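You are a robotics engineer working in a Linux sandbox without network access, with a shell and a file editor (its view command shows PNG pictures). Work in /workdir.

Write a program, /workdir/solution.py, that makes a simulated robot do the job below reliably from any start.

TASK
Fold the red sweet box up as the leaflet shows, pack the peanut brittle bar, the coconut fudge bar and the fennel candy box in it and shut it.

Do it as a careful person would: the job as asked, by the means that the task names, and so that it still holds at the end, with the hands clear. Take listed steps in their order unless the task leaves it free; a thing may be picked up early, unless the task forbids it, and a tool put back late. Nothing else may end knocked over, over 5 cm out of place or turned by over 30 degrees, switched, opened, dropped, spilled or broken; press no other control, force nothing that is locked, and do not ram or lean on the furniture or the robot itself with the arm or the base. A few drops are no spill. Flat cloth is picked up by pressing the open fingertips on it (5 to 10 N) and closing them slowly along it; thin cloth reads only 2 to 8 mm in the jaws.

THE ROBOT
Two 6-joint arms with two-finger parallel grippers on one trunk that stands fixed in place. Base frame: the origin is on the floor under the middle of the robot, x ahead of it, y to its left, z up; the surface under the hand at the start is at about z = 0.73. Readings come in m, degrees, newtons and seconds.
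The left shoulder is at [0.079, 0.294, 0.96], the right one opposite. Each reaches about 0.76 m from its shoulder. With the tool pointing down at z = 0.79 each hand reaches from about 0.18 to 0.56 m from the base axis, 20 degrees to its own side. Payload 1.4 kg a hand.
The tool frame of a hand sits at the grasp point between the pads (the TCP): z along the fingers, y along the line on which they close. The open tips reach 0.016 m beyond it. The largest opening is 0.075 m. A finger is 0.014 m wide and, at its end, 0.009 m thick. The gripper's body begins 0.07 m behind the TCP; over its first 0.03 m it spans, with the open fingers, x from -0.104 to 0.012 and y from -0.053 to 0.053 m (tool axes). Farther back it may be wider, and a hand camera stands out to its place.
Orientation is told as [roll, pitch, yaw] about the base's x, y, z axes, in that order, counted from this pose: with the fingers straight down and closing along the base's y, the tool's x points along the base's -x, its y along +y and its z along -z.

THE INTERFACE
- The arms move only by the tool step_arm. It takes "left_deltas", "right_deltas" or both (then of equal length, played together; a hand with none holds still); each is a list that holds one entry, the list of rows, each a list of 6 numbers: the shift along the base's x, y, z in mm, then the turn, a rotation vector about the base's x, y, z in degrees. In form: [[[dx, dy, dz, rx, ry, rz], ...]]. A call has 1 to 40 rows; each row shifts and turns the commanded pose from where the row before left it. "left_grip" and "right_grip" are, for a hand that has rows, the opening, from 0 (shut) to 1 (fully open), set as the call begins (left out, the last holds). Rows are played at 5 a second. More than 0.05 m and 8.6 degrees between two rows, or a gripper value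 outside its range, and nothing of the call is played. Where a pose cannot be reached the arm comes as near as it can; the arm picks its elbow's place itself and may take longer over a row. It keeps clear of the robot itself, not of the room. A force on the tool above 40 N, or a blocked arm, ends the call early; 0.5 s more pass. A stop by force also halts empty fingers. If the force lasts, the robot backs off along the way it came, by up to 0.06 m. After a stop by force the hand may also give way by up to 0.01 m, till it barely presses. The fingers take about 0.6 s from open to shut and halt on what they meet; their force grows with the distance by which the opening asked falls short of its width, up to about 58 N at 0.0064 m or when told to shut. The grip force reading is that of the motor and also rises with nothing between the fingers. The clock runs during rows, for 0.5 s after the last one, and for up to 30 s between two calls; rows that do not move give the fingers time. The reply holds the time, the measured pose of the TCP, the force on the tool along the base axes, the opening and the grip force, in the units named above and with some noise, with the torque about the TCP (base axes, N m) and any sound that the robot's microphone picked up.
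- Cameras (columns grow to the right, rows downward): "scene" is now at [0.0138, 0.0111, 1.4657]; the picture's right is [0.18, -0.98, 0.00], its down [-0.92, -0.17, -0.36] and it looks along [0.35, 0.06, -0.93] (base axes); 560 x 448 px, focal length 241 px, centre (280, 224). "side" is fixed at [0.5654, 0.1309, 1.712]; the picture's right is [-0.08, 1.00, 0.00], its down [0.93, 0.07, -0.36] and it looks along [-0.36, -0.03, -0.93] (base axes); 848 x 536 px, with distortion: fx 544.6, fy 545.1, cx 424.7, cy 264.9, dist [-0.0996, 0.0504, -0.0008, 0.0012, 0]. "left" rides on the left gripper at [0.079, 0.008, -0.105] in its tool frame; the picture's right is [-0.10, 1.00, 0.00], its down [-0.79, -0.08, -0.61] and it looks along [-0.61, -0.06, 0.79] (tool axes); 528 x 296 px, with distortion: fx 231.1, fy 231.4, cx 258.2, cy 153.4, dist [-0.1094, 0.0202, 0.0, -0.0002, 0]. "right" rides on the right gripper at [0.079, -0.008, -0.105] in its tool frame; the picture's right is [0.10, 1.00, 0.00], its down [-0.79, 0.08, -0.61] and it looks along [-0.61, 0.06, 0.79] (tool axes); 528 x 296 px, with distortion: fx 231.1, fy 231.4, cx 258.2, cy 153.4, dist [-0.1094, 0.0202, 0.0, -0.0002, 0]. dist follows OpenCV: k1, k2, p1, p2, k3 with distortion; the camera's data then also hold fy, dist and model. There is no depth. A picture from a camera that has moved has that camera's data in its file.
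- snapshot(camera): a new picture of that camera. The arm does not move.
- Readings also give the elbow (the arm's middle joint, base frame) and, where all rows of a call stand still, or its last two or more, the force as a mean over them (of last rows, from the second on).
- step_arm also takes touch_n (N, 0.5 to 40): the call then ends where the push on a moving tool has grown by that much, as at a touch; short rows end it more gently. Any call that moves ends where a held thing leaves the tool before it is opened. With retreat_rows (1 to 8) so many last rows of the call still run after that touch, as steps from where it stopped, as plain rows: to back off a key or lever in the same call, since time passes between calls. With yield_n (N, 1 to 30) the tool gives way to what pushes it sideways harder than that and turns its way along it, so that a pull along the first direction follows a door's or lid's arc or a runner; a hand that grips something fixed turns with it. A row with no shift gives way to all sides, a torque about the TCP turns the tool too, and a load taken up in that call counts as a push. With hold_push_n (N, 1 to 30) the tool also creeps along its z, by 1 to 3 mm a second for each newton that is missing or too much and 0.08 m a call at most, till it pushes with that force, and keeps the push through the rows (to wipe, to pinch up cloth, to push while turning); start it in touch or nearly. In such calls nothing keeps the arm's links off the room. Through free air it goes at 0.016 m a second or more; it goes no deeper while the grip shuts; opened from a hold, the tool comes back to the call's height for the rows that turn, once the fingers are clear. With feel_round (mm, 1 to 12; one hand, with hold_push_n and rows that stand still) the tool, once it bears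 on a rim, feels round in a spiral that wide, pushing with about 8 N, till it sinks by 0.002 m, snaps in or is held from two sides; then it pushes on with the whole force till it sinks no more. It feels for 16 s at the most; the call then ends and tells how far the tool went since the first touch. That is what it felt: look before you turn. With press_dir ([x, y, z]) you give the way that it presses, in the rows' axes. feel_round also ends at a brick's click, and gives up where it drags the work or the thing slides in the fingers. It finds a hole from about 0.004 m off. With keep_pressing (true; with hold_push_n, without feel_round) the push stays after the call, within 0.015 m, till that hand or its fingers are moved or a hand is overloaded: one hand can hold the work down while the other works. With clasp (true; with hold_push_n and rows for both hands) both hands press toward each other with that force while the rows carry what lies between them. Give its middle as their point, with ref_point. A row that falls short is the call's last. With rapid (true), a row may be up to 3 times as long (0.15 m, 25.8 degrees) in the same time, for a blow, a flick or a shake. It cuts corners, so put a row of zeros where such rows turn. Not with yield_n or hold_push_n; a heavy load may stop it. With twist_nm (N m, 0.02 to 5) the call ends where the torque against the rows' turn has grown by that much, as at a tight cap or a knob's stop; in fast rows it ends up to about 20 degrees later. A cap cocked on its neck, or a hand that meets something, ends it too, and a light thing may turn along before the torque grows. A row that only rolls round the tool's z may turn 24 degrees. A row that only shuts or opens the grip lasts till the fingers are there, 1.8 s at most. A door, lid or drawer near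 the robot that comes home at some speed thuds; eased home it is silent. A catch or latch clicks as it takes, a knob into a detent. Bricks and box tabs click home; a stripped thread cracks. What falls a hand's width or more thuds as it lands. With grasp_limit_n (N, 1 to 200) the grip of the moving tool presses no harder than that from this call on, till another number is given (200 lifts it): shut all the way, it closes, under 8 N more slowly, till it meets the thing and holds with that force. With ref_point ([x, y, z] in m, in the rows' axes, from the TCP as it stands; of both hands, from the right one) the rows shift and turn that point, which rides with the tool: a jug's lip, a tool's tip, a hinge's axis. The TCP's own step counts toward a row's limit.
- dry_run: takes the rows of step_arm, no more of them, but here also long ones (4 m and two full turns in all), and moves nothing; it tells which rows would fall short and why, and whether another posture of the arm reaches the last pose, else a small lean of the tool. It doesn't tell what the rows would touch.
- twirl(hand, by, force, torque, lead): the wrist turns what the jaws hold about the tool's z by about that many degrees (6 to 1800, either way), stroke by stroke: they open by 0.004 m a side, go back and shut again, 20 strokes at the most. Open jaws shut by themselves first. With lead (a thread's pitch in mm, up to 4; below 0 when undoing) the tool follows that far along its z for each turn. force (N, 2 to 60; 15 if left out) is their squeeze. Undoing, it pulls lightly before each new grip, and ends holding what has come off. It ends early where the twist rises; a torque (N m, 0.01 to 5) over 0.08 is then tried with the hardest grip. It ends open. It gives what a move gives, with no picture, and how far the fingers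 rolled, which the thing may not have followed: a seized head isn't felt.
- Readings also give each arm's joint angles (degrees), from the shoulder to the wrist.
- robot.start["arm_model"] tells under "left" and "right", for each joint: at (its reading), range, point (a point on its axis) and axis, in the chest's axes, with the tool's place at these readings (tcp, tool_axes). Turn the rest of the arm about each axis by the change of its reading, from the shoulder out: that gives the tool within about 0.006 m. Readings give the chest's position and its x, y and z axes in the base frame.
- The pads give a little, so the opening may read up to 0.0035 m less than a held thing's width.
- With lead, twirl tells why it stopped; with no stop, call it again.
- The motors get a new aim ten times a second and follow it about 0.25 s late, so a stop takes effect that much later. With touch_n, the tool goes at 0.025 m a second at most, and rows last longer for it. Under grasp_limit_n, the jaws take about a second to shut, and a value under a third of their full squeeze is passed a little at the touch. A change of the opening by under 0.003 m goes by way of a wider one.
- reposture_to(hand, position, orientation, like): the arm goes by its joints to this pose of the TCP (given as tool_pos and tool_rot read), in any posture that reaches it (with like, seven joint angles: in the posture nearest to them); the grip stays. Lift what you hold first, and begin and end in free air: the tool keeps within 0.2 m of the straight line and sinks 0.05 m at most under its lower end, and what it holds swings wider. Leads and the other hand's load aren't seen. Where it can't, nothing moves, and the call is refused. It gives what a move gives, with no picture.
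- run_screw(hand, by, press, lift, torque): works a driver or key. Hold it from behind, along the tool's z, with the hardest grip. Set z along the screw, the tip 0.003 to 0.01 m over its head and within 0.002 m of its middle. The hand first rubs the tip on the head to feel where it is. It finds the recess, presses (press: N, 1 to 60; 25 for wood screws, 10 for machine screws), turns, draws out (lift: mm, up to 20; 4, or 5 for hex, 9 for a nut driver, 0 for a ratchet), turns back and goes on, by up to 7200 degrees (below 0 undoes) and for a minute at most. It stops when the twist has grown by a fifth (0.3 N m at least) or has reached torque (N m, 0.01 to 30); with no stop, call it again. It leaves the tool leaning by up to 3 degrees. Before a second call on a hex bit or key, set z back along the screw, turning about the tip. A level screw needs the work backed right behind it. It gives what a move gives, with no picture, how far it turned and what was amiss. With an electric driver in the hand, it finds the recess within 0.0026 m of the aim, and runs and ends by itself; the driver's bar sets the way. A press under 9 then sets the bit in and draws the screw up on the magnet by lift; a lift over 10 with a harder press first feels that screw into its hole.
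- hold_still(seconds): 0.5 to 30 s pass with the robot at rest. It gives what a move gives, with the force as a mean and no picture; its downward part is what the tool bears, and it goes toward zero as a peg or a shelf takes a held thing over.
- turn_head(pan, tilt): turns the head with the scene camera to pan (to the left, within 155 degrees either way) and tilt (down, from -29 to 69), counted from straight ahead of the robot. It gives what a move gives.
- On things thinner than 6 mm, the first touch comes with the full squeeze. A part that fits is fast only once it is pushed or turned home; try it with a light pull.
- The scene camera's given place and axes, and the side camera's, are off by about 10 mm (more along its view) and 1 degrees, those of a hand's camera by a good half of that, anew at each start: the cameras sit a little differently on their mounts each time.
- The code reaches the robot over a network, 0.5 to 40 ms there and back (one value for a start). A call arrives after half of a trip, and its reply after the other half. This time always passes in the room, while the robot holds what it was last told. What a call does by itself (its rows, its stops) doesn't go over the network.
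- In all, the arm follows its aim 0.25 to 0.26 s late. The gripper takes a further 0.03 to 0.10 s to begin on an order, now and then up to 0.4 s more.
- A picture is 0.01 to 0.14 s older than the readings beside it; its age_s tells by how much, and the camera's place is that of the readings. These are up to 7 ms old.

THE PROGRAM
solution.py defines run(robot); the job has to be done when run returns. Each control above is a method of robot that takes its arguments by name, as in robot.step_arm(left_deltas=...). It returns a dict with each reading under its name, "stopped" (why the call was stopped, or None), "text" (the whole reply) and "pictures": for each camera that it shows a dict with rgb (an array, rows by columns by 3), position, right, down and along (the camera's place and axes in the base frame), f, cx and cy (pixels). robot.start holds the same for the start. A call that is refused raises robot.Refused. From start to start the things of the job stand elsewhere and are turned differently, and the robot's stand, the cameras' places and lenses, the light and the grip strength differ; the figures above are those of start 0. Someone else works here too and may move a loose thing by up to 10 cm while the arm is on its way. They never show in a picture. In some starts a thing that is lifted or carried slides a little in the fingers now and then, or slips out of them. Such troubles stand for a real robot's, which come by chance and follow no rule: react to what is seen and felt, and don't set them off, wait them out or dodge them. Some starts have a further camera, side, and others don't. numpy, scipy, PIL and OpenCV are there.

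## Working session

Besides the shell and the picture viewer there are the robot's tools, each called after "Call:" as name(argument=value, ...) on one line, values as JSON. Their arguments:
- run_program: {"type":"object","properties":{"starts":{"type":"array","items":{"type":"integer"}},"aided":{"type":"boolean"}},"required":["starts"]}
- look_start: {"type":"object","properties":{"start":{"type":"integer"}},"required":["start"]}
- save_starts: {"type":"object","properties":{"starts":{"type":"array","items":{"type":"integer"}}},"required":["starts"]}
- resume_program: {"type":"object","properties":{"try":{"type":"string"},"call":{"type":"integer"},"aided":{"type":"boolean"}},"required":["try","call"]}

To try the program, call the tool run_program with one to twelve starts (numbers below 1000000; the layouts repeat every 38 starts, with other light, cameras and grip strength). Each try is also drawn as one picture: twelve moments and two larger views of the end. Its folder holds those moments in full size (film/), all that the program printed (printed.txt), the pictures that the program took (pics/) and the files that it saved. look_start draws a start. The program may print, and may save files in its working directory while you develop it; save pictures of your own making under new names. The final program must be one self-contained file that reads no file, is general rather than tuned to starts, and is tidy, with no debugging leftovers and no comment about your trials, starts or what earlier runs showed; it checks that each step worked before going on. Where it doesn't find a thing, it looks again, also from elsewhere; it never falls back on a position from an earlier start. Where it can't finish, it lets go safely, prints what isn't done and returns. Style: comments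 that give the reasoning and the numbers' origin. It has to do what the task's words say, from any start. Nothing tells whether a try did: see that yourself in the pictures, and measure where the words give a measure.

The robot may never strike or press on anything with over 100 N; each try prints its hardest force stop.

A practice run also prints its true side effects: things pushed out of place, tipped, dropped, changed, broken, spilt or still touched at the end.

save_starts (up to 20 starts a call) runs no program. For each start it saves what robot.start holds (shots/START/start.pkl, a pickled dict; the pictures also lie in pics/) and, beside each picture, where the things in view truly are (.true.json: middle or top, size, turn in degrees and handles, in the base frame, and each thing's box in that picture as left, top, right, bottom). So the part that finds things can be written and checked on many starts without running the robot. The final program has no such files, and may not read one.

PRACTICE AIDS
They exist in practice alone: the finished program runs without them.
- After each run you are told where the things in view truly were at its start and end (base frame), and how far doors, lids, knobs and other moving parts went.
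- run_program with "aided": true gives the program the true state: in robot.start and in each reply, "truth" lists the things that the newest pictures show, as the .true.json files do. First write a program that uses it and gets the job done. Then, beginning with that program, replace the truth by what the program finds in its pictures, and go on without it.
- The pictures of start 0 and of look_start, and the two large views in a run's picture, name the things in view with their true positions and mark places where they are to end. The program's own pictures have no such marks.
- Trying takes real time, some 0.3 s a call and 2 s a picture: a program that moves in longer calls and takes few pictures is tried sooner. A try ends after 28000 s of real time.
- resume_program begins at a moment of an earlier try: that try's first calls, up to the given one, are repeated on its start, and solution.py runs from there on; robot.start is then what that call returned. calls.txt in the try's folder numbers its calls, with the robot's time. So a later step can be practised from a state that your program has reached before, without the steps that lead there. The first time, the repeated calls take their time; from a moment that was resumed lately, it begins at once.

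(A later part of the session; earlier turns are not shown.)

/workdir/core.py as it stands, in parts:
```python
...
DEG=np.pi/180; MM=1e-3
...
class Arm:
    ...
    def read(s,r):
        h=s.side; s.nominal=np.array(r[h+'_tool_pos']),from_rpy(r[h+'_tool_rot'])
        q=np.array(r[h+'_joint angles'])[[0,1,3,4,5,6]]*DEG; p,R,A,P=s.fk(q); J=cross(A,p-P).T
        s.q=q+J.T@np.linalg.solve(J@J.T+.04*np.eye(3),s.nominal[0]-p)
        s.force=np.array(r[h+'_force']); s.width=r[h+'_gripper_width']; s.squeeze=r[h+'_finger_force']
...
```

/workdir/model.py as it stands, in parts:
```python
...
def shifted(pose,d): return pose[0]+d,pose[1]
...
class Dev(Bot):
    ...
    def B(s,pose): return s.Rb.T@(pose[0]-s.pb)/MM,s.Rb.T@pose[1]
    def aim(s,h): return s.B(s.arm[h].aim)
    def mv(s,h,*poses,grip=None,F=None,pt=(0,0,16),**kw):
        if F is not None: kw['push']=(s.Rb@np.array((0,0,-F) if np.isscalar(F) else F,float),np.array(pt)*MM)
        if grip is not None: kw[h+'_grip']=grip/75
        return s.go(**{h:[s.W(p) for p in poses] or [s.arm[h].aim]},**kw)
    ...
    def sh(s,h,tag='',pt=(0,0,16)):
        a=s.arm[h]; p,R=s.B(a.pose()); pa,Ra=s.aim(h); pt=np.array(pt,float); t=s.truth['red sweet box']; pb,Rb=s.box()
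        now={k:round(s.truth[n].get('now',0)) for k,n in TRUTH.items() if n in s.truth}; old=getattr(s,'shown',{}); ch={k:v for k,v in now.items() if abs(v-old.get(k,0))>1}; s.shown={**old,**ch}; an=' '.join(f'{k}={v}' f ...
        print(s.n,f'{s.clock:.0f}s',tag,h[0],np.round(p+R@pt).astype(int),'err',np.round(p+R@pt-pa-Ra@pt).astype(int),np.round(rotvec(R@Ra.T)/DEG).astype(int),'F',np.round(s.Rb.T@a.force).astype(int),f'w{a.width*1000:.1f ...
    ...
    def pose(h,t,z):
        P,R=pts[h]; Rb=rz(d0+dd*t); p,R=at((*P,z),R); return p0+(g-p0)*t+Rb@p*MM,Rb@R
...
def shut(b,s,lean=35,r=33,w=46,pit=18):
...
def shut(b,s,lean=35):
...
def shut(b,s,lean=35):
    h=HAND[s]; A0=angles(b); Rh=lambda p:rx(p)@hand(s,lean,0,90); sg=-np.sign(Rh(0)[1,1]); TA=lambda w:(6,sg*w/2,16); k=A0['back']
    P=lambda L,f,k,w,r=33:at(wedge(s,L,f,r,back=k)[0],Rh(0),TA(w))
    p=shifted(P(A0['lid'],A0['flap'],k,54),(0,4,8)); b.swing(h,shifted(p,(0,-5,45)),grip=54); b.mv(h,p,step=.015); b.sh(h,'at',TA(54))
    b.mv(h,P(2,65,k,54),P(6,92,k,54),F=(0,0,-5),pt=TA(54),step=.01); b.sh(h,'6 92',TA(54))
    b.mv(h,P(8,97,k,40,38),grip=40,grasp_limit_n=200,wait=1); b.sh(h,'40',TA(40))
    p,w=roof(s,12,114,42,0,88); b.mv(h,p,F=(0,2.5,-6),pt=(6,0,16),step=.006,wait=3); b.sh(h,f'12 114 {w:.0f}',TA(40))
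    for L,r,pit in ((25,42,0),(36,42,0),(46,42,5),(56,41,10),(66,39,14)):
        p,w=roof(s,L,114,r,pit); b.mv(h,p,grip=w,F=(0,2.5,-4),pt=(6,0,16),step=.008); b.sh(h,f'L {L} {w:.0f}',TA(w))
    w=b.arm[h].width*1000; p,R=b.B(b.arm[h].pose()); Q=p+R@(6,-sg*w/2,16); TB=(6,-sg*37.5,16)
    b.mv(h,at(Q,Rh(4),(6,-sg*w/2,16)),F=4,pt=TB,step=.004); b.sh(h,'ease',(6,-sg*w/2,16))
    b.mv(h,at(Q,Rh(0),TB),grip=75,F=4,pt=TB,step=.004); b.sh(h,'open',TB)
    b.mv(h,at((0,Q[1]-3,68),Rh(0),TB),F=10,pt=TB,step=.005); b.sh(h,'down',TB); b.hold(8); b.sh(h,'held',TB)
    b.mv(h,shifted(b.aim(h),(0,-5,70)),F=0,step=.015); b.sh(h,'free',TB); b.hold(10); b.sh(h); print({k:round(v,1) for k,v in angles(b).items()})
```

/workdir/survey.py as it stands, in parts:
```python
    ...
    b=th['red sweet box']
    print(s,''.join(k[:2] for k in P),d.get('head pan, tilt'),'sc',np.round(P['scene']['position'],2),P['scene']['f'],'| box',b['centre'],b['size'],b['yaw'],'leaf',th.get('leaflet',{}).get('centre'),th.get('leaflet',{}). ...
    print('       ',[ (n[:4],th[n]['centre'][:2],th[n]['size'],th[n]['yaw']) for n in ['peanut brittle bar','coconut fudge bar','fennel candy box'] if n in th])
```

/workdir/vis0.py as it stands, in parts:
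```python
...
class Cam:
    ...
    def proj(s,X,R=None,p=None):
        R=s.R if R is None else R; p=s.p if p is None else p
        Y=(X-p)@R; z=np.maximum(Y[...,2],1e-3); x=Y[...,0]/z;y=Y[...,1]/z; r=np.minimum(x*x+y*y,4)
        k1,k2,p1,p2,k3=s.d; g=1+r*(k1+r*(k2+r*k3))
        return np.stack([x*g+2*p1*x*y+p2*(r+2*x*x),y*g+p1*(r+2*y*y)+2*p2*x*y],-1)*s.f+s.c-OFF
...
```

Call:
resume_program(try="runs/081_start3", call=340, aided=true)

```text
start 3: the program ran to its end; ended at 679 s after 18 calls; force stops 0; side effects: none; picture: runs/085_start3/film.png
truly, at the start (base frame, m): red sweet box middle [0.414, -0.085, 0.731], turned -94.0 degrees; peanut brittle bar middle [0.222, 0.152, 0.738], turned 72.0 degrees; red sweet box inside top [0.418, -0.085, 0.733], turned -94.0 degrees; coconut fudge bar middle [0.377, 0.342, 0.738], turned -89.0 degrees; fennel candy box middle [0.375, 0.215, 0.739], turned -135.0 degrees; red sweet box front wall middle [0.323, -0.079, 0.731], turned to 0.0 degrees (shut 90.0, open 0.0); red sweet box right front ear middle [0.316, -0.195, 0.731], turned to -0.0 degrees (shut 90.0, open 0.0); red sweet box left front ear middle [0.332, 0.037, 0.731], turned to -0.0 degrees (shut 90.0, open 0.0); red sweet box right outer wall middle [0.405, -0.211, 0.731], turned to -0.0 degrees (shut 90.0, open 0.0); red sweet box left outer wall middle [0.422, 0.041, 0.731], turned to -0.0 degrees (shut 90.0, open 0.0); red sweet box right wall top middle [0.403, -0.246, 0.731], turned to 0.0 degrees (shut 90.0, open 0.0); red sweet box back wall middle [0.505, -0.091, 0.731], turned to -0.0 degrees (shut 90.0, open 0.0); red sweet box left wall top middle [0.425, 0.077, 0.731], turned to 0.0 degrees (shut 90.0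, open 0.0); red sweet box right inner wall middle [0.4, -0.282, 0.731], turned to 0.0 degrees (shut 90.0, open 0.0); red sweet box right back ear middle [0.496, -0.207, 0.731], turned to 0.0 degrees (shut 90.0, open 0.0); red sweet box left back ear middle [0.512, 0.025, 0.731], turned to 0.0 degrees (shut 90.0, open 0.0)
truly, at the end (base frame, m): red sweet box middle [0.387, -0.101, 0.731], turned -104.0 degrees; peanut brittle bar middle [0.222, 0.152, 0.738], turned 72.0 degrees; coconut fudge bar middle [0.377, 0.342, 0.738], turned -89.0 degrees; fennel candy box middle [0.375, 0.215, 0.739], turned -135.0 degrees; red sweet box tuck flap middle [0.326, -0.086, 0.851], turned to 56.5 degrees (shut 90.0, open 0.0); red sweet box lid middle [0.397, -0.103, 0.829], turned to 54.0 degrees (shut 90.0, open 0.0); red sweet box left lid wing middle [0.402, -0.025, 0.81], turned to 100.5 degrees (shut 90.0, open 0.0); red sweet box right lid wing middle [0.366, -0.175, 0.81], turned to 100.7 degrees (shut 90.0, open 0.0); red sweet box left wall top middle [0.409, -0.013, 0.797], turned to 82.3 degrees (shut 90.0, open 0.0); red sweet box front wall middle [0.331, -0.087, 0.764], turned to 91.2 degrees (shut 90.0, open 0.0); red sweet box right wall top middle [0.366, -0.189, 0.797], turned to 83.1 degrees (shut 90.0, open 0.0); red sweet box back wall middle [0.444, -0.115, 0.764], turned to 91.2 degrees (shut 90.0, open 0.0); red sweet box left inner wall middle [0.408, -0.017, 0.765], turned to 97.0 degrees (shut 90.0, open 0.0); red sweet box left outer wall middle [0.409, -0.01, 0.764], turned to 89.6 degrees (shut 90.0, open 0.0); red sweet box right inner wall middle [0.367, -0.185, 0.765], turned to 96.3 degrees (shut 90.0, open 0.0); red sweet box right outer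 wall middle [0.365, -0.192, 0.764], turned to 89.6 degrees (shut 90.0, open 0.0)
truly, parts that move: red sweet box front wall turns from 90 (shut) to 0 (open) degrees: 0 at the start, 0 to 91.2 on the way, 91.2 at the end; red sweet box right front ear turns from 90 (shut) to 0 (open) degrees: -0 at the start, -0 to -0 on the way, -0 at the end; red sweet box left front ear turns from 90 (shut) to 0 (open) degrees: -0 at the start, -0 to 89.5 on the way, 89.5 at the end; red sweet box right outer wall turns from 90 (shut) to 0 (open) degrees: -0 at the start, -0 to 89.6 on the way, 89.6 at the end; red sweet box left outer wall turns from 90 (shut) to 0 (open) degrees: -0 at the start, -0 to 89.6 on the way, 89.6 at the end; red sweet box right wall top turns from 90 (shut) to 0 (open) degrees: 0 at the start, 0 to 83.1 on the way, 83.1 at the end; red sweet box back wall turns from 90 (shut) to 0 (open) degrees: -0 at the start, -0 to 91.2 on the way, 91.2 at the end; red sweet box left wall top turns from 90 (shut) to 0 (open) degrees: 0 at the start, 0 to 82.3 on the way, 82.3 at the end
resumed [ 0.39 -0.09  0.73] -13.0
340 637s  r [ 32  26 239] err [ 0 -2  1] [0 0 0] F [-3  2  0] w34.1/0 lid=0 flap=47 | box [0 0 1] 0.0 0
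342 642s at r [  2  59 212] err [ 2 -1 -1] [ 0 -1  0] F [-2  0  2] w53.9/0  | box [0 0 1] 0.0 0
343 644s 6 92 r [  2  27 179] err [ 2 -5 -2] [-1 -1  0] F [0 1 4] w53.9/1 lid=10 flap=90 | box [0 0 1] 0.0 0
344 645s 40 r [  2  22 173] err [ 2 -2 -3] [-1 -1  0] F [-2  4  5] w40.0/0 lid=14 flap=97 | box [0 0 1] 0.0 0
345 647s 12 114 41 r [  1  12 158] err [1 6 1] [ 1  0 -1] F [0 2 7] w40.1/3 back=86 lid=12 flap=115 | box [0 0 1] 0.0 0
346 648s L 25 45 r [  0  -2 148] err [ 0 17  8] [ 3  1 -1] F [0 2 7] w44.7/2 lid=19 | box [0 0 1] 0.0 0
347 649s L 36 50 r [ -2 -17 132] err [-2 14  9] [ 3  1 -1] F [0 1 5] w50.1/2 lid=29 | box [0 2 1] 0.6 0
348 651s L 46 54 r [ -2 -26 116] err [-2 13  9] [ 2  1 -1] F [0 2 4] w52.5/6 back=88 lid=38 | box [0 6 1] -0.0 0
349 652s L 56 57 r [ -4 -28 100] err [-4 16  9] [ 3  1 -1] F [-1  1  6] w57.2/3 lid=46 | box [-2  9  2] -1.0 0
350 653s L 66 61 r [ -5 -30  82] err [-5 18  8] [ 3  1 -1] F [ 1 -1  8] w61.5/3 lid=57 | box [-2 13  1] -1.0 0
351 655s ease r [-4 26 95] err [-1 -3 -5] [-1  0  1] F [ 1 -3  4] w61.6/3 lid=61 flap=104 | box [-3 13  1] -1.0 0
352 656s open r [-2 28 93] err [ 1 -1 -6] [-1 -1  0] F [ 2 -4  3] w75.0/2 back=90 flap=88 | box [-2 13  1] -1.0 0
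353 658s down r [ 2 18 69] err [ 2 -8  1] [-3  0  0] F [ 3 -5 20] w74.3/0 lid=87 flap=48 | box [ 3 10  1] -1.0 0
354 667s held r [ 2 18 69] err [ 2 -8  1] [-3  0  0] F [ 2 -4 20] w74.3/0  | box [ 3 10  1] -1.0 0
355 668s free r [  0  19 138] err [ 0 -2  0] [0 0 0] F [ 1  0 -3] w74.2/0 lid=54 flap=56 | box [12 -2  1] -1.0 0
356 679s  r [ -5 -18 142] err [ 0 -2  1] [0 0 0] F [ 0  1 -1] w74.2/0  | box [12 -2  1] -1.0 0
{'front': 91.2, 'back': 91.2, 'lid': 54.0, 'flap': 56.5, 'fearR': 89.5, 'bearR': 89.7, 'outerR': 89.6, 'topR': 83.1, 'innerR': 96.3, 'wingR': 100.7, 'fearL': 89.5, 'bearL': 89.5, 'outerL': 89.6, 'topL': 82.3, 'innerL': 97.0, 'wingL': 100.5}
```

```bash
cd /workdir; python3 - <<'EOF'
s=open('model.py').read()
s=s.replace("b.mv(h,p,grip=w,F=(0,2.5,-4),pt=(6,0,16),step=.008); b.sh(h,f'L {L} {w:.0f}',TA(w))\n","""b.mv(h,p,grip=w,F=(0,1.5,-6),pt=(6,0,16),step=.008); b.sh(h,f'L {L} {w:.0f}',TA(w))
    for _ in range(5):
        q,R=b.B(b.arm[h].pose()); zA=(q+R@TA(w))[2]; L=np.arccos((zA-66.3+39)/114.7)/DEG; print('L est',L)
        if L>66: break
        b.mv(h,shifted(b.aim(h),(0,0,-min(8,(68-L)*1.8))),step=.004); b.sh(h,'more',TA(w))
""")
open('model.py','w').write(s)
EOF
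```

```text
(no output)
```

Call:
resume_program(try="runs/081_start3", call=340, aided=true)

```text
start 3: the program ran to its end; ended at 677 s after 18 calls; force stops 0; side effects: none; picture: runs/086_start3/film.png
truly, at the start (base frame, m): red sweet box middle [0.414, -0.085, 0.731], turned -94.0 degrees; peanut brittle bar middle [0.222, 0.152, 0.738], turned 72.0 degrees; red sweet box inside top [0.418, -0.085, 0.733], turned -94.0 degrees; coconut fudge bar middle [0.377, 0.342, 0.738], turned -89.0 degrees; fennel candy box middle [0.375, 0.215, 0.739], turned -135.0 degrees; red sweet box front wall middle [0.323, -0.079, 0.731], turned to 0.0 degrees (shut 90.0, open 0.0); red sweet box right front ear middle [0.316, -0.195, 0.731], turned to -0.0 degrees (shut 90.0, open 0.0); red sweet box left front ear middle [0.332, 0.037, 0.731], turned to -0.0 degrees (shut 90.0, open 0.0); red sweet box right outer wall middle [0.405, -0.211, 0.731], turned to -0.0 degrees (shut 90.0, open 0.0); red sweet box left outer wall middle [0.422, 0.041, 0.731], turned to -0.0 degrees (shut 90.0, open 0.0); red sweet box right wall top middle [0.403, -0.246, 0.731], turned to 0.0 degrees (shut 90.0, open 0.0); red sweet box back wall middle [0.505, -0.091, 0.731], turned to -0.0 degrees (shut 90.0, open 0.0); red sweet box left wall top middle [0.425, 0.077, 0.731], turned to 0.0 degrees (shut 90.0, open 0.0); red sweet box right inner wall middle [0.4, -0.282, 0.731], turned to 0.0 degrees (shut 90.0, open 0.0); red sweet box right back ear middle [0.496, -0.207, 0.731], turned to 0.0 degrees (shut 90.0, open 0.0); red sweet box left back ear middle [0.512, 0.025, 0.731], turned to 0.0 degrees (shut 90.0, open 0.0)
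truly, at the end (base frame, m): red sweet box middle [0.373, -0.1, 0.731], turned -103.0 degrees; peanut brittle bar middle [0.222, 0.152, 0.738], turned 72.0 degrees; coconut fudge bar middle [0.377, 0.342, 0.738], turned -89.0 degrees; fennel candy box middle [0.375, 0.215, 0.739], turned -135.0 degrees; red sweet box lid middle [0.375, -0.1, 0.794], turned to 92.6 degrees (shut 90.0, open 0.0); red sweet box left wall top middle [0.394, -0.012, 0.797], turned to 82.3 degrees (shut 90.0, open 0.0); red sweet box tuck flap middle [0.319, -0.087, 0.763], turned to 86.9 degrees (shut 90.0, open 0.0); red sweet box front wall middle [0.316, -0.086, 0.764], turned to 90.6 degrees (shut 90.0, open 0.0); red sweet box right wall top middle [0.353, -0.187, 0.797], turned to 83.0 degrees (shut 90.0, open 0.0); red sweet box left lid wing middle [0.393, -0.024, 0.77], turned to 100.6 degrees (shut 90.0, open 0.0); red sweet box back wall middle [0.431, -0.113, 0.764], turned to 89.7 degrees (shut 90.0, open 0.0); red sweet box left inner wall middle [0.393, -0.015, 0.765], turned to 97.0 degrees (shut 90.0, open 0.0); red sweet box right lid wing middle [0.358, -0.176, 0.77], turned to 100.7 degrees (shut 90.0, open 0.0); red sweet box left outer wall middle [0.394, -0.008, 0.764], turned to 89.6 degrees (shut 90.0, open 0.0); red sweet box right inner wall middle [0.353, -0.184, 0.765], turned to 96.3 degrees (shut 90.0, open 0.0); red sweet box right outer wall middle [0.352, -0.191, 0.764], turned to 89.6 degrees (shut 90.0, open 0.0)
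truly, parts that move: red sweet box front wall turns from 90 (shut) to 0 (open) degrees: 0 at the start, 0 to 91.2 on the way, 90.6 at the end; red sweet box right front ear turns from 90 (shut) to 0 (open) degrees: -0 at the start, -0 to -0 on the way, -0 at the end; red sweet box left front ear turns from 90 (shut) to 0 (open) degrees: -0 at the start, -0 to 89.5 on the way, 89.5 at the end; red sweet box right outer wall turns from 90 (shut) to 0 (open) degrees: -0 at the start, -0 to 89.6 on the way, 89.6 at the end; red sweet box left outer wall turns from 90 (shut) to 0 (open) degrees: -0 at the start, -0 to 89.6 on the way, 89.6 at the end; red sweet box right wall top turns from 90 (shut) to 0 (open) degrees: 0 at the start, 0 to 83.1 on the way, 83 at the end; red sweet box back wall turns from 90 (shut) to 0 (open) degrees: -0 at the start, -0 to 89.8 on the way, 89.7 at the end; red sweet box left wall top turns from 90 (shut) to 0 (open) degrees: 0 at the start, 0 to 82.3 on the way, 82.3 at the end
resumed [ 0.39 -0.09  0.73] -13.0
340 637s  r [ 32  26 239] err [ 0 -2  1] [0 0 0] F [-3  2  0] w34.1/0 lid=0 flap=47 | box [0 0 1] 0.0 0
342 642s at r [  0  58 213] err [ 0 -2 -1] [0 0 0] F [-2  0  2] w53.9/0  | box [0 0 1] 0.0 0
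343 644s 6 92 r [  1  26 178] err [ 1 -6 -3] [-2 -1  0] F [-1  0  4] w53.9/1 lid=10 flap=92 | box [0 0 1] 0.0 0
344 645s 40 r [  0  21 172] err [ 0 -3 -4] [-1 -1  0] F [-2  4  5] w40.0/0 lid=13 flap=99 | box [0 0 1] 0.0 0
345 647s 12 114 41 r [  0  13 158] err [0 7 1] [1 0 0] F [-1  3  6] w40.0/2 flap=115 | box [0 0 1] 0.0 0
346 648s L 25 45 r [  0 -12 140] err [0 6 1] [1 0 0] F [1 0 5] w44.6/2 back=87 lid=26 | box [0 0 1] 0.0 0
347 649s L 36 50 r [  0 -24 127] err [0 6 3] [1 0 0] F [0 1 6] w50.4/4 back=89 lid=32 | box [0 0 1] 0.3 0
348 651s L 46 54 r [ -1 -35 109] err [-1  4  2] [1 0 0] F [0 2 6] w53.6/2 lid=43 | box [0 1 1] 0.3 0
349 652s L 56 57 r [  1 -42  90] err [ 1  3 -1] [1 0 0] F [-1  1  6] w57.2/2 lid=56 | box [1 2 1] 0.7 0
350 652s L 66 61 r [  0 -43  71] err [ 0  4 -3] [ 1 -1  0] F [1 0 7] w61.6/3 lid=68 | box [1 2 1] 1.0 0
L est 67.72043296965472
351 654s ease r [ 1 18 86] err [0 2 0] [ 0 -1  0] F [ 2 -3  6] w61.7/4  | box [1 2 1] 0.7 0
352 654s open r [ 1 23 86] err [0 7 0] [ 1  0 -1] F [ 2 -2  5] w75.0/1 lid=66 flap=104 | box [1 4 1] 1.6 0
353 656s down r [ 4 13 66] err [ 4  0 -2] [-1 -1 -1] F [ 4 -1 20] w74.6/0 lid=93 flap=87 | box [ 6 -2  1] -0.5 0
354 664s held r [ 4 13 66] err [ 4  0 -2] [-1 -1 -1] F [ 3 -1 19] w74.6/0  | box [ 5 -2  1] -0.2 0
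355 666s free r [  2   7 137] err [ 2 -1 -1] [ 0 -1  0] F [ 1  0 -3] w75.0/0  | box [ 14 -16   1] -0.0 0
356 677s  r [ -4 -30 142] err [ 1 -1  0] [ 0 -1  0] F [ 0  1 -1] w75.0/0  | box [ 14 -16   1] -0.0 0
{'front': 90.6, 'back': 89.7, 'lid': 92.6, 'flap': 86.9, 'fearR': 89.5, 'bearR': 89.7, 'outerR': 89.6, 'topR': 83.0, 'innerR': 96.3, 'wingR': 100.7, 'fearL': 89.5, 'bearL': 89.5, 'outerL': 89.6, 'topL': 82.3, 'innerL': 97.0, 'wingL': 100.6}
```

```bash
cd /workdir
cat vis0.py; cat t2.py; cat t7.py; python3 -c "
import pickle
d=pickle.load(open('shots/3/start.pkl','rb')); print(d.keys()); p=d['pictures']['scene']; print({k:v for k,v in p.items() if k!='rgb'}); p=d['pictures']['left']; print({k:v for k,v in p.items() if k!='rgb'})"
```

```text
import numpy as np, cv2, pickle
from scipy.optimize import least_squares
from scipy.ndimage import map_coordinates
from lib0 import *
class Cam:
    def __init__(s,p):
        s.rgb=p['rgb']; s.h,s.w=s.rgb.shape[:2]
        s.f=np.array([p['f'],p.get('fy',p['f'])]); s.c=np.array([p['cx'],p['cy']])
        s.d=np.array(p.get('dist',[0]*5),float)
        R=np.array([p['right'],p['down'],p['along']]).T; U,_,V=np.linalg.svd(R); s.R=U@V; s.p=np.array(p['position'],float)
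    def proj(s,X,R=None,p=None):
        R=s.R if R is None else R; p=s.p if p is None else p
        Y=(X-p)@R; z=np.maximum(Y[...,2],1e-3); x=Y[...,0]/z;y=Y[...,1]/z; r=np.minimum(x*x+y*y,4)
        k1,k2,p1,p2,k3=s.d; g=1+r*(k1+r*(k2+r*k3))
        return np.stack([x*g+2*p1*x*y+p2*(r+2*x*x),y*g+p1*(r+2*y*y)+2*p2*x*y],-1)*s.f+s.c-OFF
OFF=0.5
def boxT(t):
    a=np.radians(t['yaw']); return np.array([[np.cos(a),-np.sin(a),0],[np.sin(a),np.cos(a),0],[0,0,1]]),np.array([*t['centre'][:2],0.73])
def rect(cam,R,p,sc=2.5,z=0.003,x0=-240,x1=240,y0=-135,y1=305):
    xs=np.arange(x0,x1,1/sc)/1000; ys=np.arange(y1,y0,-1/sc)/1000
    X=np.stack([*np.meshgrid(xs,ys),np.full((len(ys),len(xs)),z)],-1)
    uv=cam.proj(X,R,p).astype(np.float32)
    return cv2.remap(cam.rgb,uv[...,0],uv[...,1],cv2.INTER_CUBIC)
from vis0 import *
import glob,json
# right half outline, from the tuck flap's middle to the front wall's middle
V=np.array([(60,297.3),(69,294.8),(75.8,288),(78.3,279),(78.3,240),(83.5,238.5),(83.5,231.5),(138.5,212.5),(138.5,175),(124,153.5),(108,137.5),(95,129.5),(84,127),
 (90,122.5),(123,119.5),(145.3,106),(145.3,65.5),(142,62.8),(90,62.8),(93.3,60.3),(159.7,60.3),(159.7,56),(228.5,54),(228.5,-54),(159.7,-56),(159.7,-60.3),(93.3,-60.3),
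 (90,-62.8),(142,-62.8),(145.3,-65.5),(145.3,-106),(123,-119.5),(90,-123),(11,-124)],float)
skip={18,19,17,25,26,27,12,4,20,24,5}
def samples(V):
    P=[];N=[];I=[];W=[]
    for sx in (1,-1):
        U=V*(sx,1)
        segs=[(U[i],U[i+1],i) for i in range(len(U)-1) if i not in skip]+[(U[0]*(0,1),U[0],-1)]
        for a,b,i in segs:
            L=np.linalg.norm(b-a); n=max(1,int(L/4)); 
            for t in (np.arange(n)+.5)/n:
                p=a+(b-a)*t
                if i==22 and 15<abs(p[1])<46: continue
                if L>15 and min(t,1-t)*L<2: continue
                P.append(p);d=(b-a)/L;N.append(sx*np.array([-d[1],d[0]]));I.append(i)
    P=np.array(P)/1000;return np.c_[P,np.full(len(P),.003)],np.c_[N,np.zeros(len(P))],np.array(I)
def red(rgb):
    a=rgb.astype(np.float32); return a[...,0]-1.1*a[...,1]
def measure(c,F,R,p,P,N,rng):
    u=c.proj(P,R,p); T=np.c_[N[:,1],-N[:,0],N[:,2]]; t=c.proj(P+T*1e-3,R,p)-u; n=np.c_[-t[:,1],t[:,0]]; n/=np.linalg.norm(n,axis=1)[:,None]+1e-9
    n*=np.sign(((c.proj(P+N*1e-3,R,p)-u)*n).sum(1))[:,None]
    s=np.arange(-rng-3,rng+3.01,.5); q=u[:,None]+n[:,None]*s[None,:,None]
    pr=cv2.remap(F,q[...,0].astype(np.float32),q[...,1].astype(np.float32),cv2.INTER_LINEAR,borderMode=cv2.BORDER_REPLICATE)
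    G=cv2.remap(c.rgb[...,1].astype(np.float32),q[...,0].astype(np.float32),q[...,1].astype(np.float32),cv2.INTER_LINEAR)
    g=(pr[:,4:-8]-pr[:,8:-4]); ss=s[6:-6]
    a=pr[:,:-12]; b=pr[:,12:]
    sc=np.where((a>15)&(b<0.25*a)&(G[:,12:]>0.8*G[:,:-12]),g/np.maximum(a,15),0)*np.exp(-(ss/rng)**2/2)
    k=sc.argmax(1); i=np.arange(len(k)); kk=np.clip(k,1,len(ss)-2)
    y0,y1,y2=g[i,kk-1],g[i,kk],g[i,kk+1]; off=np.clip(.5*(y0-y2)/np.minimum(y0-2*y1+y2,-1e-6),-1,1)
    m=u+n*(ss[kk]+.5*off)[:,None]
    ok=(sc[i,k]>0.2)&(m[:,0]>4)&(m[:,0]<c.w-5)&(m[:,1]>4)&(m[:,1]<c.h-5)&(((P-p)@R)[:,2]>.02)
    return m,n,ok
def fit(c,R,p,P,N,rngs=(25,20,12,8,4,2,2)):
    F=red(c.rgb)
    for rng in rngs:
        m,n,ok=measure(c,F,R,p,P,N,rng)
        f=lambda x:np.r_[((c.proj(P[ok],R@rv(x[:3]),p+x[3:])-m[ok])*n[ok]).sum(1),x[:3]*rng*3,x[3:]*rng*10]
        r=least_squares(f,np.zeros(6),loss='cauchy',f_scale=max(.4,rng/5),x_scale=.01); R=R@rv(r.x[:3]);p=p+r.x[3:]
    return R,p,ok.sum(),np.median(np.abs(r.fun))
if __name__=='__main__':
    P,N,I=samples(V); out=[]
    for f in sorted(glob.glob('runs/004_start6/shot*_right.pkl'))[:13]+['runs/004_start6/shot037_left.pkl']:
        s=pickle.load(open(f,'rb')); c=Cam(s['pic']); Rb,pb=boxT(s['truth']['red sweet box'])
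        R,p,n,e=fit(c,Rb.T@c.R,Rb.T@(c.p-pb),P,N); print(f[-17:],n,round(e,2),np.round((Rb@p+pb-c.p)*1000,1),np.round(np.degrees(lg(Rb@R@c.R.T)),1)); out.append((c,R,p))
    for s in (1,3,4,5,6,9,10,11,16,22,23):
        c=Cam(pickle.load(open(f'shots/{s}/start.pkl','rb'))['pictures']['scene']); Rb,pb=boxT([t for t in json.load(open(f'shots/{s}/pics/000_scene.true.json'))['things'] if t['name']=='red sweet box'][0])
        R,p,n,e=fit(c,Rb.T@c.R,Rb.T@(c.p-pb),P,N); print(s,n,round(e,2),np.round((Rb@p+pb-c.p)*1000,1),np.round(np.degrees(lg(Rb@R@c.R.T)),1)); out.append((c,R,p))
    pickle.dump(out,open('v/fits.pkl','wb'))
    acc=[]
    for c,R,p in out:
        xs=np.arange(0,240,.25)/1000; ys=np.arange(305,-135,-.25)/1000
        for sx in (1,-1):
            X=np.stack([*np.meshgrid(xs*sx,ys),np.full((len(ys),len(xs)),.003)],-1); uv=c.proj(X,R,p).astype(np.float32)
            im=cv2.remap(c.rgb,uv[...,0],uv[...,1],cv2.INTER_CUBIC).astype(np.float32)
            res=(c.f[0]/np.linalg.norm(X-p,axis=2)/1000)*(p[2]/np.linalg.norm(X-p,axis=2))**.5
            w=cv2.erode((im.max(2)>55).astype(np.uint8),np.ones((3,3)))*.999+.001
            w=w*res**4*(im.max(2)>0)
            acc=[acc[0]+im*w[...,None],acc[1]+w] if acc else [im*w[...,None],w]
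    im=np.clip(acc[0]/(acc[1][...,None]+1e-9)*1.7,0,255).astype(np.uint8); np.save('v/avg.npy',im)
    for v in V: cv2.circle(im,(int(v[0]*4),int((305-v[1])*4)),2,(255,255,0),-1)
    cv2.imwrite('v/a.png',im[...,::-1])
from t2 import *
def mount0(h):
    s=1 if h=='right' else -1
    a=np.array([-.6095,s*.0595,.7905]); r=np.array([s*.0975,.9952,0]); a/=np.linalg.norm(a); r-=a*(a@r); r/=np.linalg.norm(r)
    return np.c_[r,np.cross(a,r),a],np.array([.079,-s*.008,-.1047])
OUT=np.array([(3,2,15),(4,8.6,-14),(6,21,-42)],float); INN=np.array([(2,0,16),(-4,0,14),(-16,0,0),(-28,0,-13),(-50,0,-38)],float)
def fsamp(OUT,INN,w):
    P=[];T=[]
    for sy in (1,-1):
        for L,sg,ns in ((OUT,1,(12,14)),(INN,-1,(3,6,8,10))):
            L=(L/1000+(0,w/2,0))*(1,sy,1)
            for a,b,n in zip(L[:-1],L[1:],ns):
                for t in (np.arange(n)+.5)/n: P.append(a+(b-a)*t);T.append((b-a)/np.linalg.norm(b-a)*sg*sy)
        P.append((np.array([OUT[0,0],1,16])/1000+(0,w/2,0))*(1,sy,1)); T.append((0,1,0))
    return np.array(P),np.array(T,float)
def grad(c):
    a=np.sqrt(c.rgb.astype(np.float32)+4); a=cv2.GaussianBlur(a,(0,0),.8)
    return cv2.Sobel(a,-1,1,0,scale=.125),cv2.Sobel(a,-1,0,1,scale=.125)
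def look(G,q,n):
    g=[cv2.remap(x,q[...,0].astype(np.float32),q[...,1].astype(np.float32),cv2.INTER_LINEAR) for x in G]
    d=g[0]*n[:,None,0,None]+g[1]*n[:,None,1,None]
    return np.maximum(d,0).sum(-1)
def norm2(c,R,p,P,T):
    u=c.proj(P,R,p); t=c.proj(P+T*1e-3,R,p)-u; n=np.c_[t[:,1],-t[:,0]]; return u,n/np.linalg.norm(n,axis=1)[:,None]
def coarse(c,G,R,p,P,T):
    best=(0,p)
    for dz in np.arange(-.018,.0181,.003):
        p1=p+R[:,2]*dz; u,n=norm2(c,R,p1,P,T); Z=((P-p1)@R)[:,2]
        g=np.stack(np.meshgrid(*[np.arange(-.015,.0151,.001)]*2),-1).reshape(-1,2)
        sc=np.sqrt(look(G,u[:,None]-g[None]*c.f/Z[:,None,None],n)).mean(0)
        if sc.max()>best[0]: best=(sc.max(),p1+R[:,:2]@g[sc.argmax()])
    return best[1]
def meas(c,G,R,p,P,T,rng):
    u,n=norm2(c,R,p,P,T); s=np.arange(-rng,rng+.01,.25); g=look(G,u[:,None]+n[:,None]*s[None,:,None],n)
    w=np.maximum(g-.6*g.max(1,keepdims=True),0); k=g.argmax(1)
    w*=np.abs(s[None]-s[k][:,None])<2
    return u+n*((w*s).sum(1)/(w.sum(1)+1e-9))[:,None],n,(g.max(1)>.4)&(k>0)&(k<len(s)-1)
def solve(c,R0,p0,R,p,P,m,n,ok):
    f=lambda x:np.r_[((c.proj(P[ok],R0@rv(x[:3]),p0+x[3:])-m[ok])*n[ok]).sum(1),np.tile(np.r_[x[:3]/.008,x[3:]/.006]*.1,30)]
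    r=least_squares(f,np.r_[lg(R0.T@R),p-p0],loss='cauchy',f_scale=.5,x_scale=.01); return R0@rv(r.x[:3]),p0+r.x[3:],np.median(np.abs(r.fun[:-180]))
if __name__=='__main__':
    D=[]
    for s in range(38):
        d=pickle.load(open(f'shots/{s}/start.pkl','rb'))
        for h in ('left','right'):
            c=Cam(d['pictures'][h]); D.append(dict(c=c,G=grad(c),h=h,w=.075,R=mount0(h)[0],p=mount0(h)[1]))
    # start from hand-read pixels of one picture
    s=pickle.load(open('runs/004_start6/shot023_right.pkl','rb')); c=Cam(s['pic']); R,p=mount0('right'); p=p+(0,.004,0)
    ims=[]
    for it,rng in enumerate((6,5,4,3,3,2.5,2.5,2.5,2.5,2.5)):
        P,T=fsamp(OUT,INN,.075)
        for d in D:
            if it in (0,2): d['p']=coarse(d['c'],d['G'],*mount0(d['h']),P,T); d['R']=mount0(d['h'])[0]
            d['m']=meas(d['c'],d['G'],d['R'],d['p'],P,T,rng); d['R'],d['p'],d['e']=solve(d['c'],*mount0(d['h']),d['R'],d['p'],P,*d['m'])
        wm=np.mean([lg(d['R']@mount0(d['h'])[0].T) for d in D],0)*(0,1,0); Q=rv(-wm)
        mean=np.mean([Q@d['p']-mount0(d['h'])[1] for d in D],0)*(1,0,1)
        for d in D: d['R']=Q@d['R']; d['p']=Q@d['p']-mean
        dp=np.array([d['p']-mount0(d['h'])[1] for d in D])
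        def unpack(x):
            A=np.r_[OUT,INN].copy(); A[:,:2]=x.reshape(-1,2); return A[:3],A[3:]
        x0=np.r_[OUT,INN][:,:2].ravel()
        def f(x):
            P,_=fsamp(*unpack(x),.075)
            return np.concatenate([((d['c'].proj(P,d['R'],d['p'])-d['m'][0])*d['m'][1]).sum(1)[d['m'][2]] for d in D]+[(x-x0)*.3])
        OUT,INN=unpack(least_squares(f,x0,loss='soft_l1',f_scale=.5,max_nfev=12).x); print(np.degrees(wm))
        print(it,np.median([d['e'] for d in D]),max(d['e'] for d in D),mean*1000,dp.std(0)*1000,np.degrees(np.std([lg(mount0(d['h'])[0].T@d['R']) for d in D],0))); print(np.round(OUT,1).tolist(),np.round(INN,1).tolist())
    P,T=fsamp(OUT,INN,.075)
    for d in D[10:18]:
        im=cv2.resize(np.clip(d['c'].rgb*1.8,0,255).astype(np.uint8),None,fx=2,fy=2)
        for u in d['c'].proj(P,d['R'],d['p']): cv2.circle(im,tuple(int(v) for v in (u+.5)*2),1,(255,255,0),-1)
        ims.append(im[200:,150:900])
    cv2.imwrite('v/a.png',np.vstack([np.hstack(ims[i:i+2]) for i in range(0,8,2)])[...,::-1])
    print(np.round((D[12]['p']-mount0('left')[1])*1000,1),np.round((D[13]['p']-mount0('right')[1])*1000,1))
dict_keys(['stopped', 'text', 'clock', 'left_tool_pos', 'left_tool_rot', 'left_force', 'left_torque', 'left_gripper_width', 'left_finger_force', 'left_joint angles', 'left_elbow', 'right_tool_pos', 'right_tool_rot', 'right_force', 'right_torque', 'right_gripper_width', 'right_finger_force', 'right_joint angles', 'right_elbow', 'chest position', 'chest axes', 'pictures', 'arm_model'])
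{'position': array([ 0.6221, -0.4229,  1.5649]), 'right': array([0.8877, 0.4604, 0.    ]), 'down': array([ 0.3803, -0.7333, -0.5635]), 'along': array([-0.2594,  0.5003, -0.8261]), 'f': 482.7, 'cx': 280.0, 'cy': 224.0, 'age_s': 0.107}
{'position': array([0.2337, 0.2473, 1.105 ]), 'right': array([ 0.0984,  0.9952, -0.0037]), 'down': array([ 0.7841, -0.0753,  0.6161]), 'along': array([ 0.6128, -0.0635, -0.7877]), 'f': 231.1, 'cx': 258.2, 'cy': 153.4, 'fy': 231.4, 'dist': array([-0.1094,  0.0202,  0.    , -0.0002,  0.    ]), 'model': 'radial', 'age_s': 0.051}
```

```bash
cd /workdir; cat > t30.py <<'EOF'
import pickle,numpy as np,json,cv2
from vis0 import Cam
np.set_printoptions(precision=2,suppress=True,linewidth=190)
ims=[]
for s in range(38):
    d=pickle.load(open(f'shots/{s}/start.pkl','rb')); P=d['pictures']
    print(s,'head' if 'head pan, tilt' in d else '    ',*[(k,P[k]['position'].round(2).tolist(),round(P[k]['f']),P[k]['rgb'].shape[1]) for k in ('scene','side') if k in P],round(P['left']['f']),P['left']['rgb'].shape[:2])
    c=Cam(P['scene']); X=np.stack([*np.meshgrid(np.arange(.95,0,-.005),np.arange(.7,-.7,-.005),indexing='ij'),np.full((190,280),.73)],-1)
    u=c.proj(X).astype(np.float32); im=cv2.remap(c.rgb,u[...,0],u[...,1],cv2.INTER_LINEAR); im=np.clip(im*1.5,0,255).astype(np.uint8)
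    for x in (.2,.4,.6,.8):
        for y in (-.4,-.2,0,.2,.4): cv2.circle(im,(int((.7-y)*200),int((.95-x)*200)),1,(0,255,255),-1)
    cv2.putText(im,str(s),(2,14),0,.5,(255,255,0)); ims.append(im)
ims+=[ims[0]*0]*4
cv2.imwrite('v/m.png',np.vstack([np.hstack(ims[i:i+7]) for i in range(0,42,7)])[...,::-1])
EOF
python3 t30.py
```

```text
0 head ('scene', [0.01, 0.01, 1.47], 241, 560) ('side', [0.57, 0.13, 1.71], 545, 848) 231 (296, 528)
1      ('scene', [0.67, -0.71, 1.7], 615, 560) ('side', [-0.15, -0.93, 1.97], 657, 848) 231 (296, 528)
2 head ('scene', [0.02, 0.02, 1.47], 222, 560) ('side', [0.31, -0.23, 1.74], 429, 848) 231 (296, 528)
3      ('scene', [0.62, -0.42, 1.56], 483, 560) ('side', [0.06, 0.22, 1.76], 538, 848) 231 (296, 528)
4      ('scene', [0.46, -0.67, 1.33], 554, 560) ('side', [0.15, 0.28, 1.73], 472, 848) 231 (296, 528)
5      ('scene', [0.72, -0.44, 1.62], 503, 560) ('side', [0.06, -0.15, 2.1], 657, 848) 231 (296, 528)
6      ('scene', [0.68, -0.53, 1.44], 520, 560) ('side', [0.04, -0.69, 1.04], 657, 848) 231 (296, 528)
7 head ('scene', [0.02, 0.0, 1.47], 265, 560) ('side', [-0.04, 0.17, 1.72], 586, 848) 231 (296, 528)
8      ('scene', [0.28, -0.92, 2.22], 615, 560) ('side', [-0.01, -0.76, 1.06], 634, 848) 231 (296, 528)
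9      ('scene', [0.55, -0.36, 1.56], 460, 560) ('side', [0.03, 0.19, 2.09], 657, 848) 231 (296, 528)
10      ('scene', [0.69, -0.75, 1.4], 468, 560) ('side', [-0.03, 0.07, 2.08], 657, 848) 231 (296, 528)
11      ('scene', [0.55, -0.62, 1.51], 473, 560) ('side', [-0.2, -0.88, 2.15], 657, 848) 231 (296, 528)
12      ('scene', [0.52, -0.5, 1.46], 464, 560) ('side', [0.23, 0.22, 1.75], 569, 848) 231 (296, 528)
13      ('scene', [0.67, -0.44, 1.62], 394, 560) ('side', [0.09, 0.25, 1.75], 521, 848) 231 (296, 528)
14      ('scene', [0.56, -0.53, 1.42], 523, 560) ('side', [-0.14, -0.87, 1.29], 657, 848) 231 (296, 528)
15      ('scene', [0.58, -0.75, 1.87], 615, 560) ('side', [0.16, 0.03, 1.77], 518, 848) 231 (296, 528)
16      ('scene', [0.55, -0.32, 1.39], 544, 560) ('side', [0.59, 0.08, 2.03], 657, 848) 231 (296, 528)
17 head ('scene', [0.01, 0.0, 1.46], 239, 560) ('side', [0.0, 0.03, 1.79], 657, 848) 231 (296, 528)
18      ('scene', [-0.63, -0.82, 1.97], 615, 560) ('side', [0.43, -0.27, 1.77], 426, 848) 231 (296, 528)
19 head ('scene', [0.02, 0.02, 1.47], 241, 560) ('side', [0.23, 0.41, 2.06], 657, 848) 231 (296, 528)
20 head ('scene', [0.03, 0.02, 1.48], 210, 560) ('side', [0.6, -0.08, 1.76], 492, 848) 231 (296, 528)
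21      ('scene', [0.52, -0.43, 1.6], 419, 560) ('side', [0.07, 0.23, 1.74], 521, 848) 231 (296, 528)
22      ('scene', [0.52, -0.74, 1.54], 615, 560) ('side', [0.17, -0.04, 2.06], 657, 848) 231 (296, 528)
23      ('scene', [0.46, -0.59, 1.53], 523, 560) ('side', [0.09, 0.15, 1.76], 589, 848) 231 (296, 528)
24      ('scene', [0.57, -0.7, 1.37], 510, 560) ('side', [-1.09, -1.15, 2.01], 657, 848) 231 (296, 528)
25      ('scene', [0.61, -0.58, 1.41], 473, 560) ('side', [0.12, 0.13, 1.74], 571, 848) 231 (296, 528)
26      ('scene', [0.46, -0.52, 1.65], 446, 560) ('side', [0.2, 0.02, 1.79], 532, 848) 231 (296, 528)
27      ('scene', [0.68, -0.99, 1.49], 615, 560) ('side', [0.17, 0.06, 1.75], 606, 848) 231 (296, 528)
28      ('scene', [0.06, -0.7, 1.53], 493, 560) ('side', [0.27, 0.11, 1.76], 582, 848) 231 (296, 528)
29      ('scene', [0.6, -0.51, 1.49], 468, 560) ('side', [0.18, 0.15, 1.72], 657, 848) 231 (296, 528)
30      ('scene', [0.46, -0.5, 1.55], 479, 560) ('side', [0.08, 0.24, 1.7], 654, 848) 231 (296, 528)
31      ('scene', [-0.64, -0.07, 1.56], 615, 560) ('side', [0.44, 0.14, 1.79], 657, 848) 231 (296, 528)
32      ('scene', [-0.04, -0.73, 1.03], 563, 560) ('side', [0.55, 0.2, 1.72], 432, 848) 231 (296, 528)
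33 head ('scene', [0.02, 0.01, 1.47], 222, 560) ('side', [-0.02, 0.05, 1.72], 657, 848) 231 (296, 528)
34      ('scene', [-0.17, -0.04, 1.59], 503, 560) ('side', [0.37, 0.18, 1.79], 529, 848) 231 (296, 528)
35      ('scene', [-0.08, -1.06, 1.14], 615, 560) ('side', [0.34, 0.29, 2.08], 605, 848) 231 (296, 528)
36      ('scene', [0.48, -1.03, 1.58], 615, 560) ('side', [0.22, 0.27, 1.74], 654, 848) 231 (296, 528)
37      ('scene', [0.76, -0.35, 1.5], 492, 560) ('side', [-0.41, -1.25, 2.22], 657, 848) 231 (296, 528)
```

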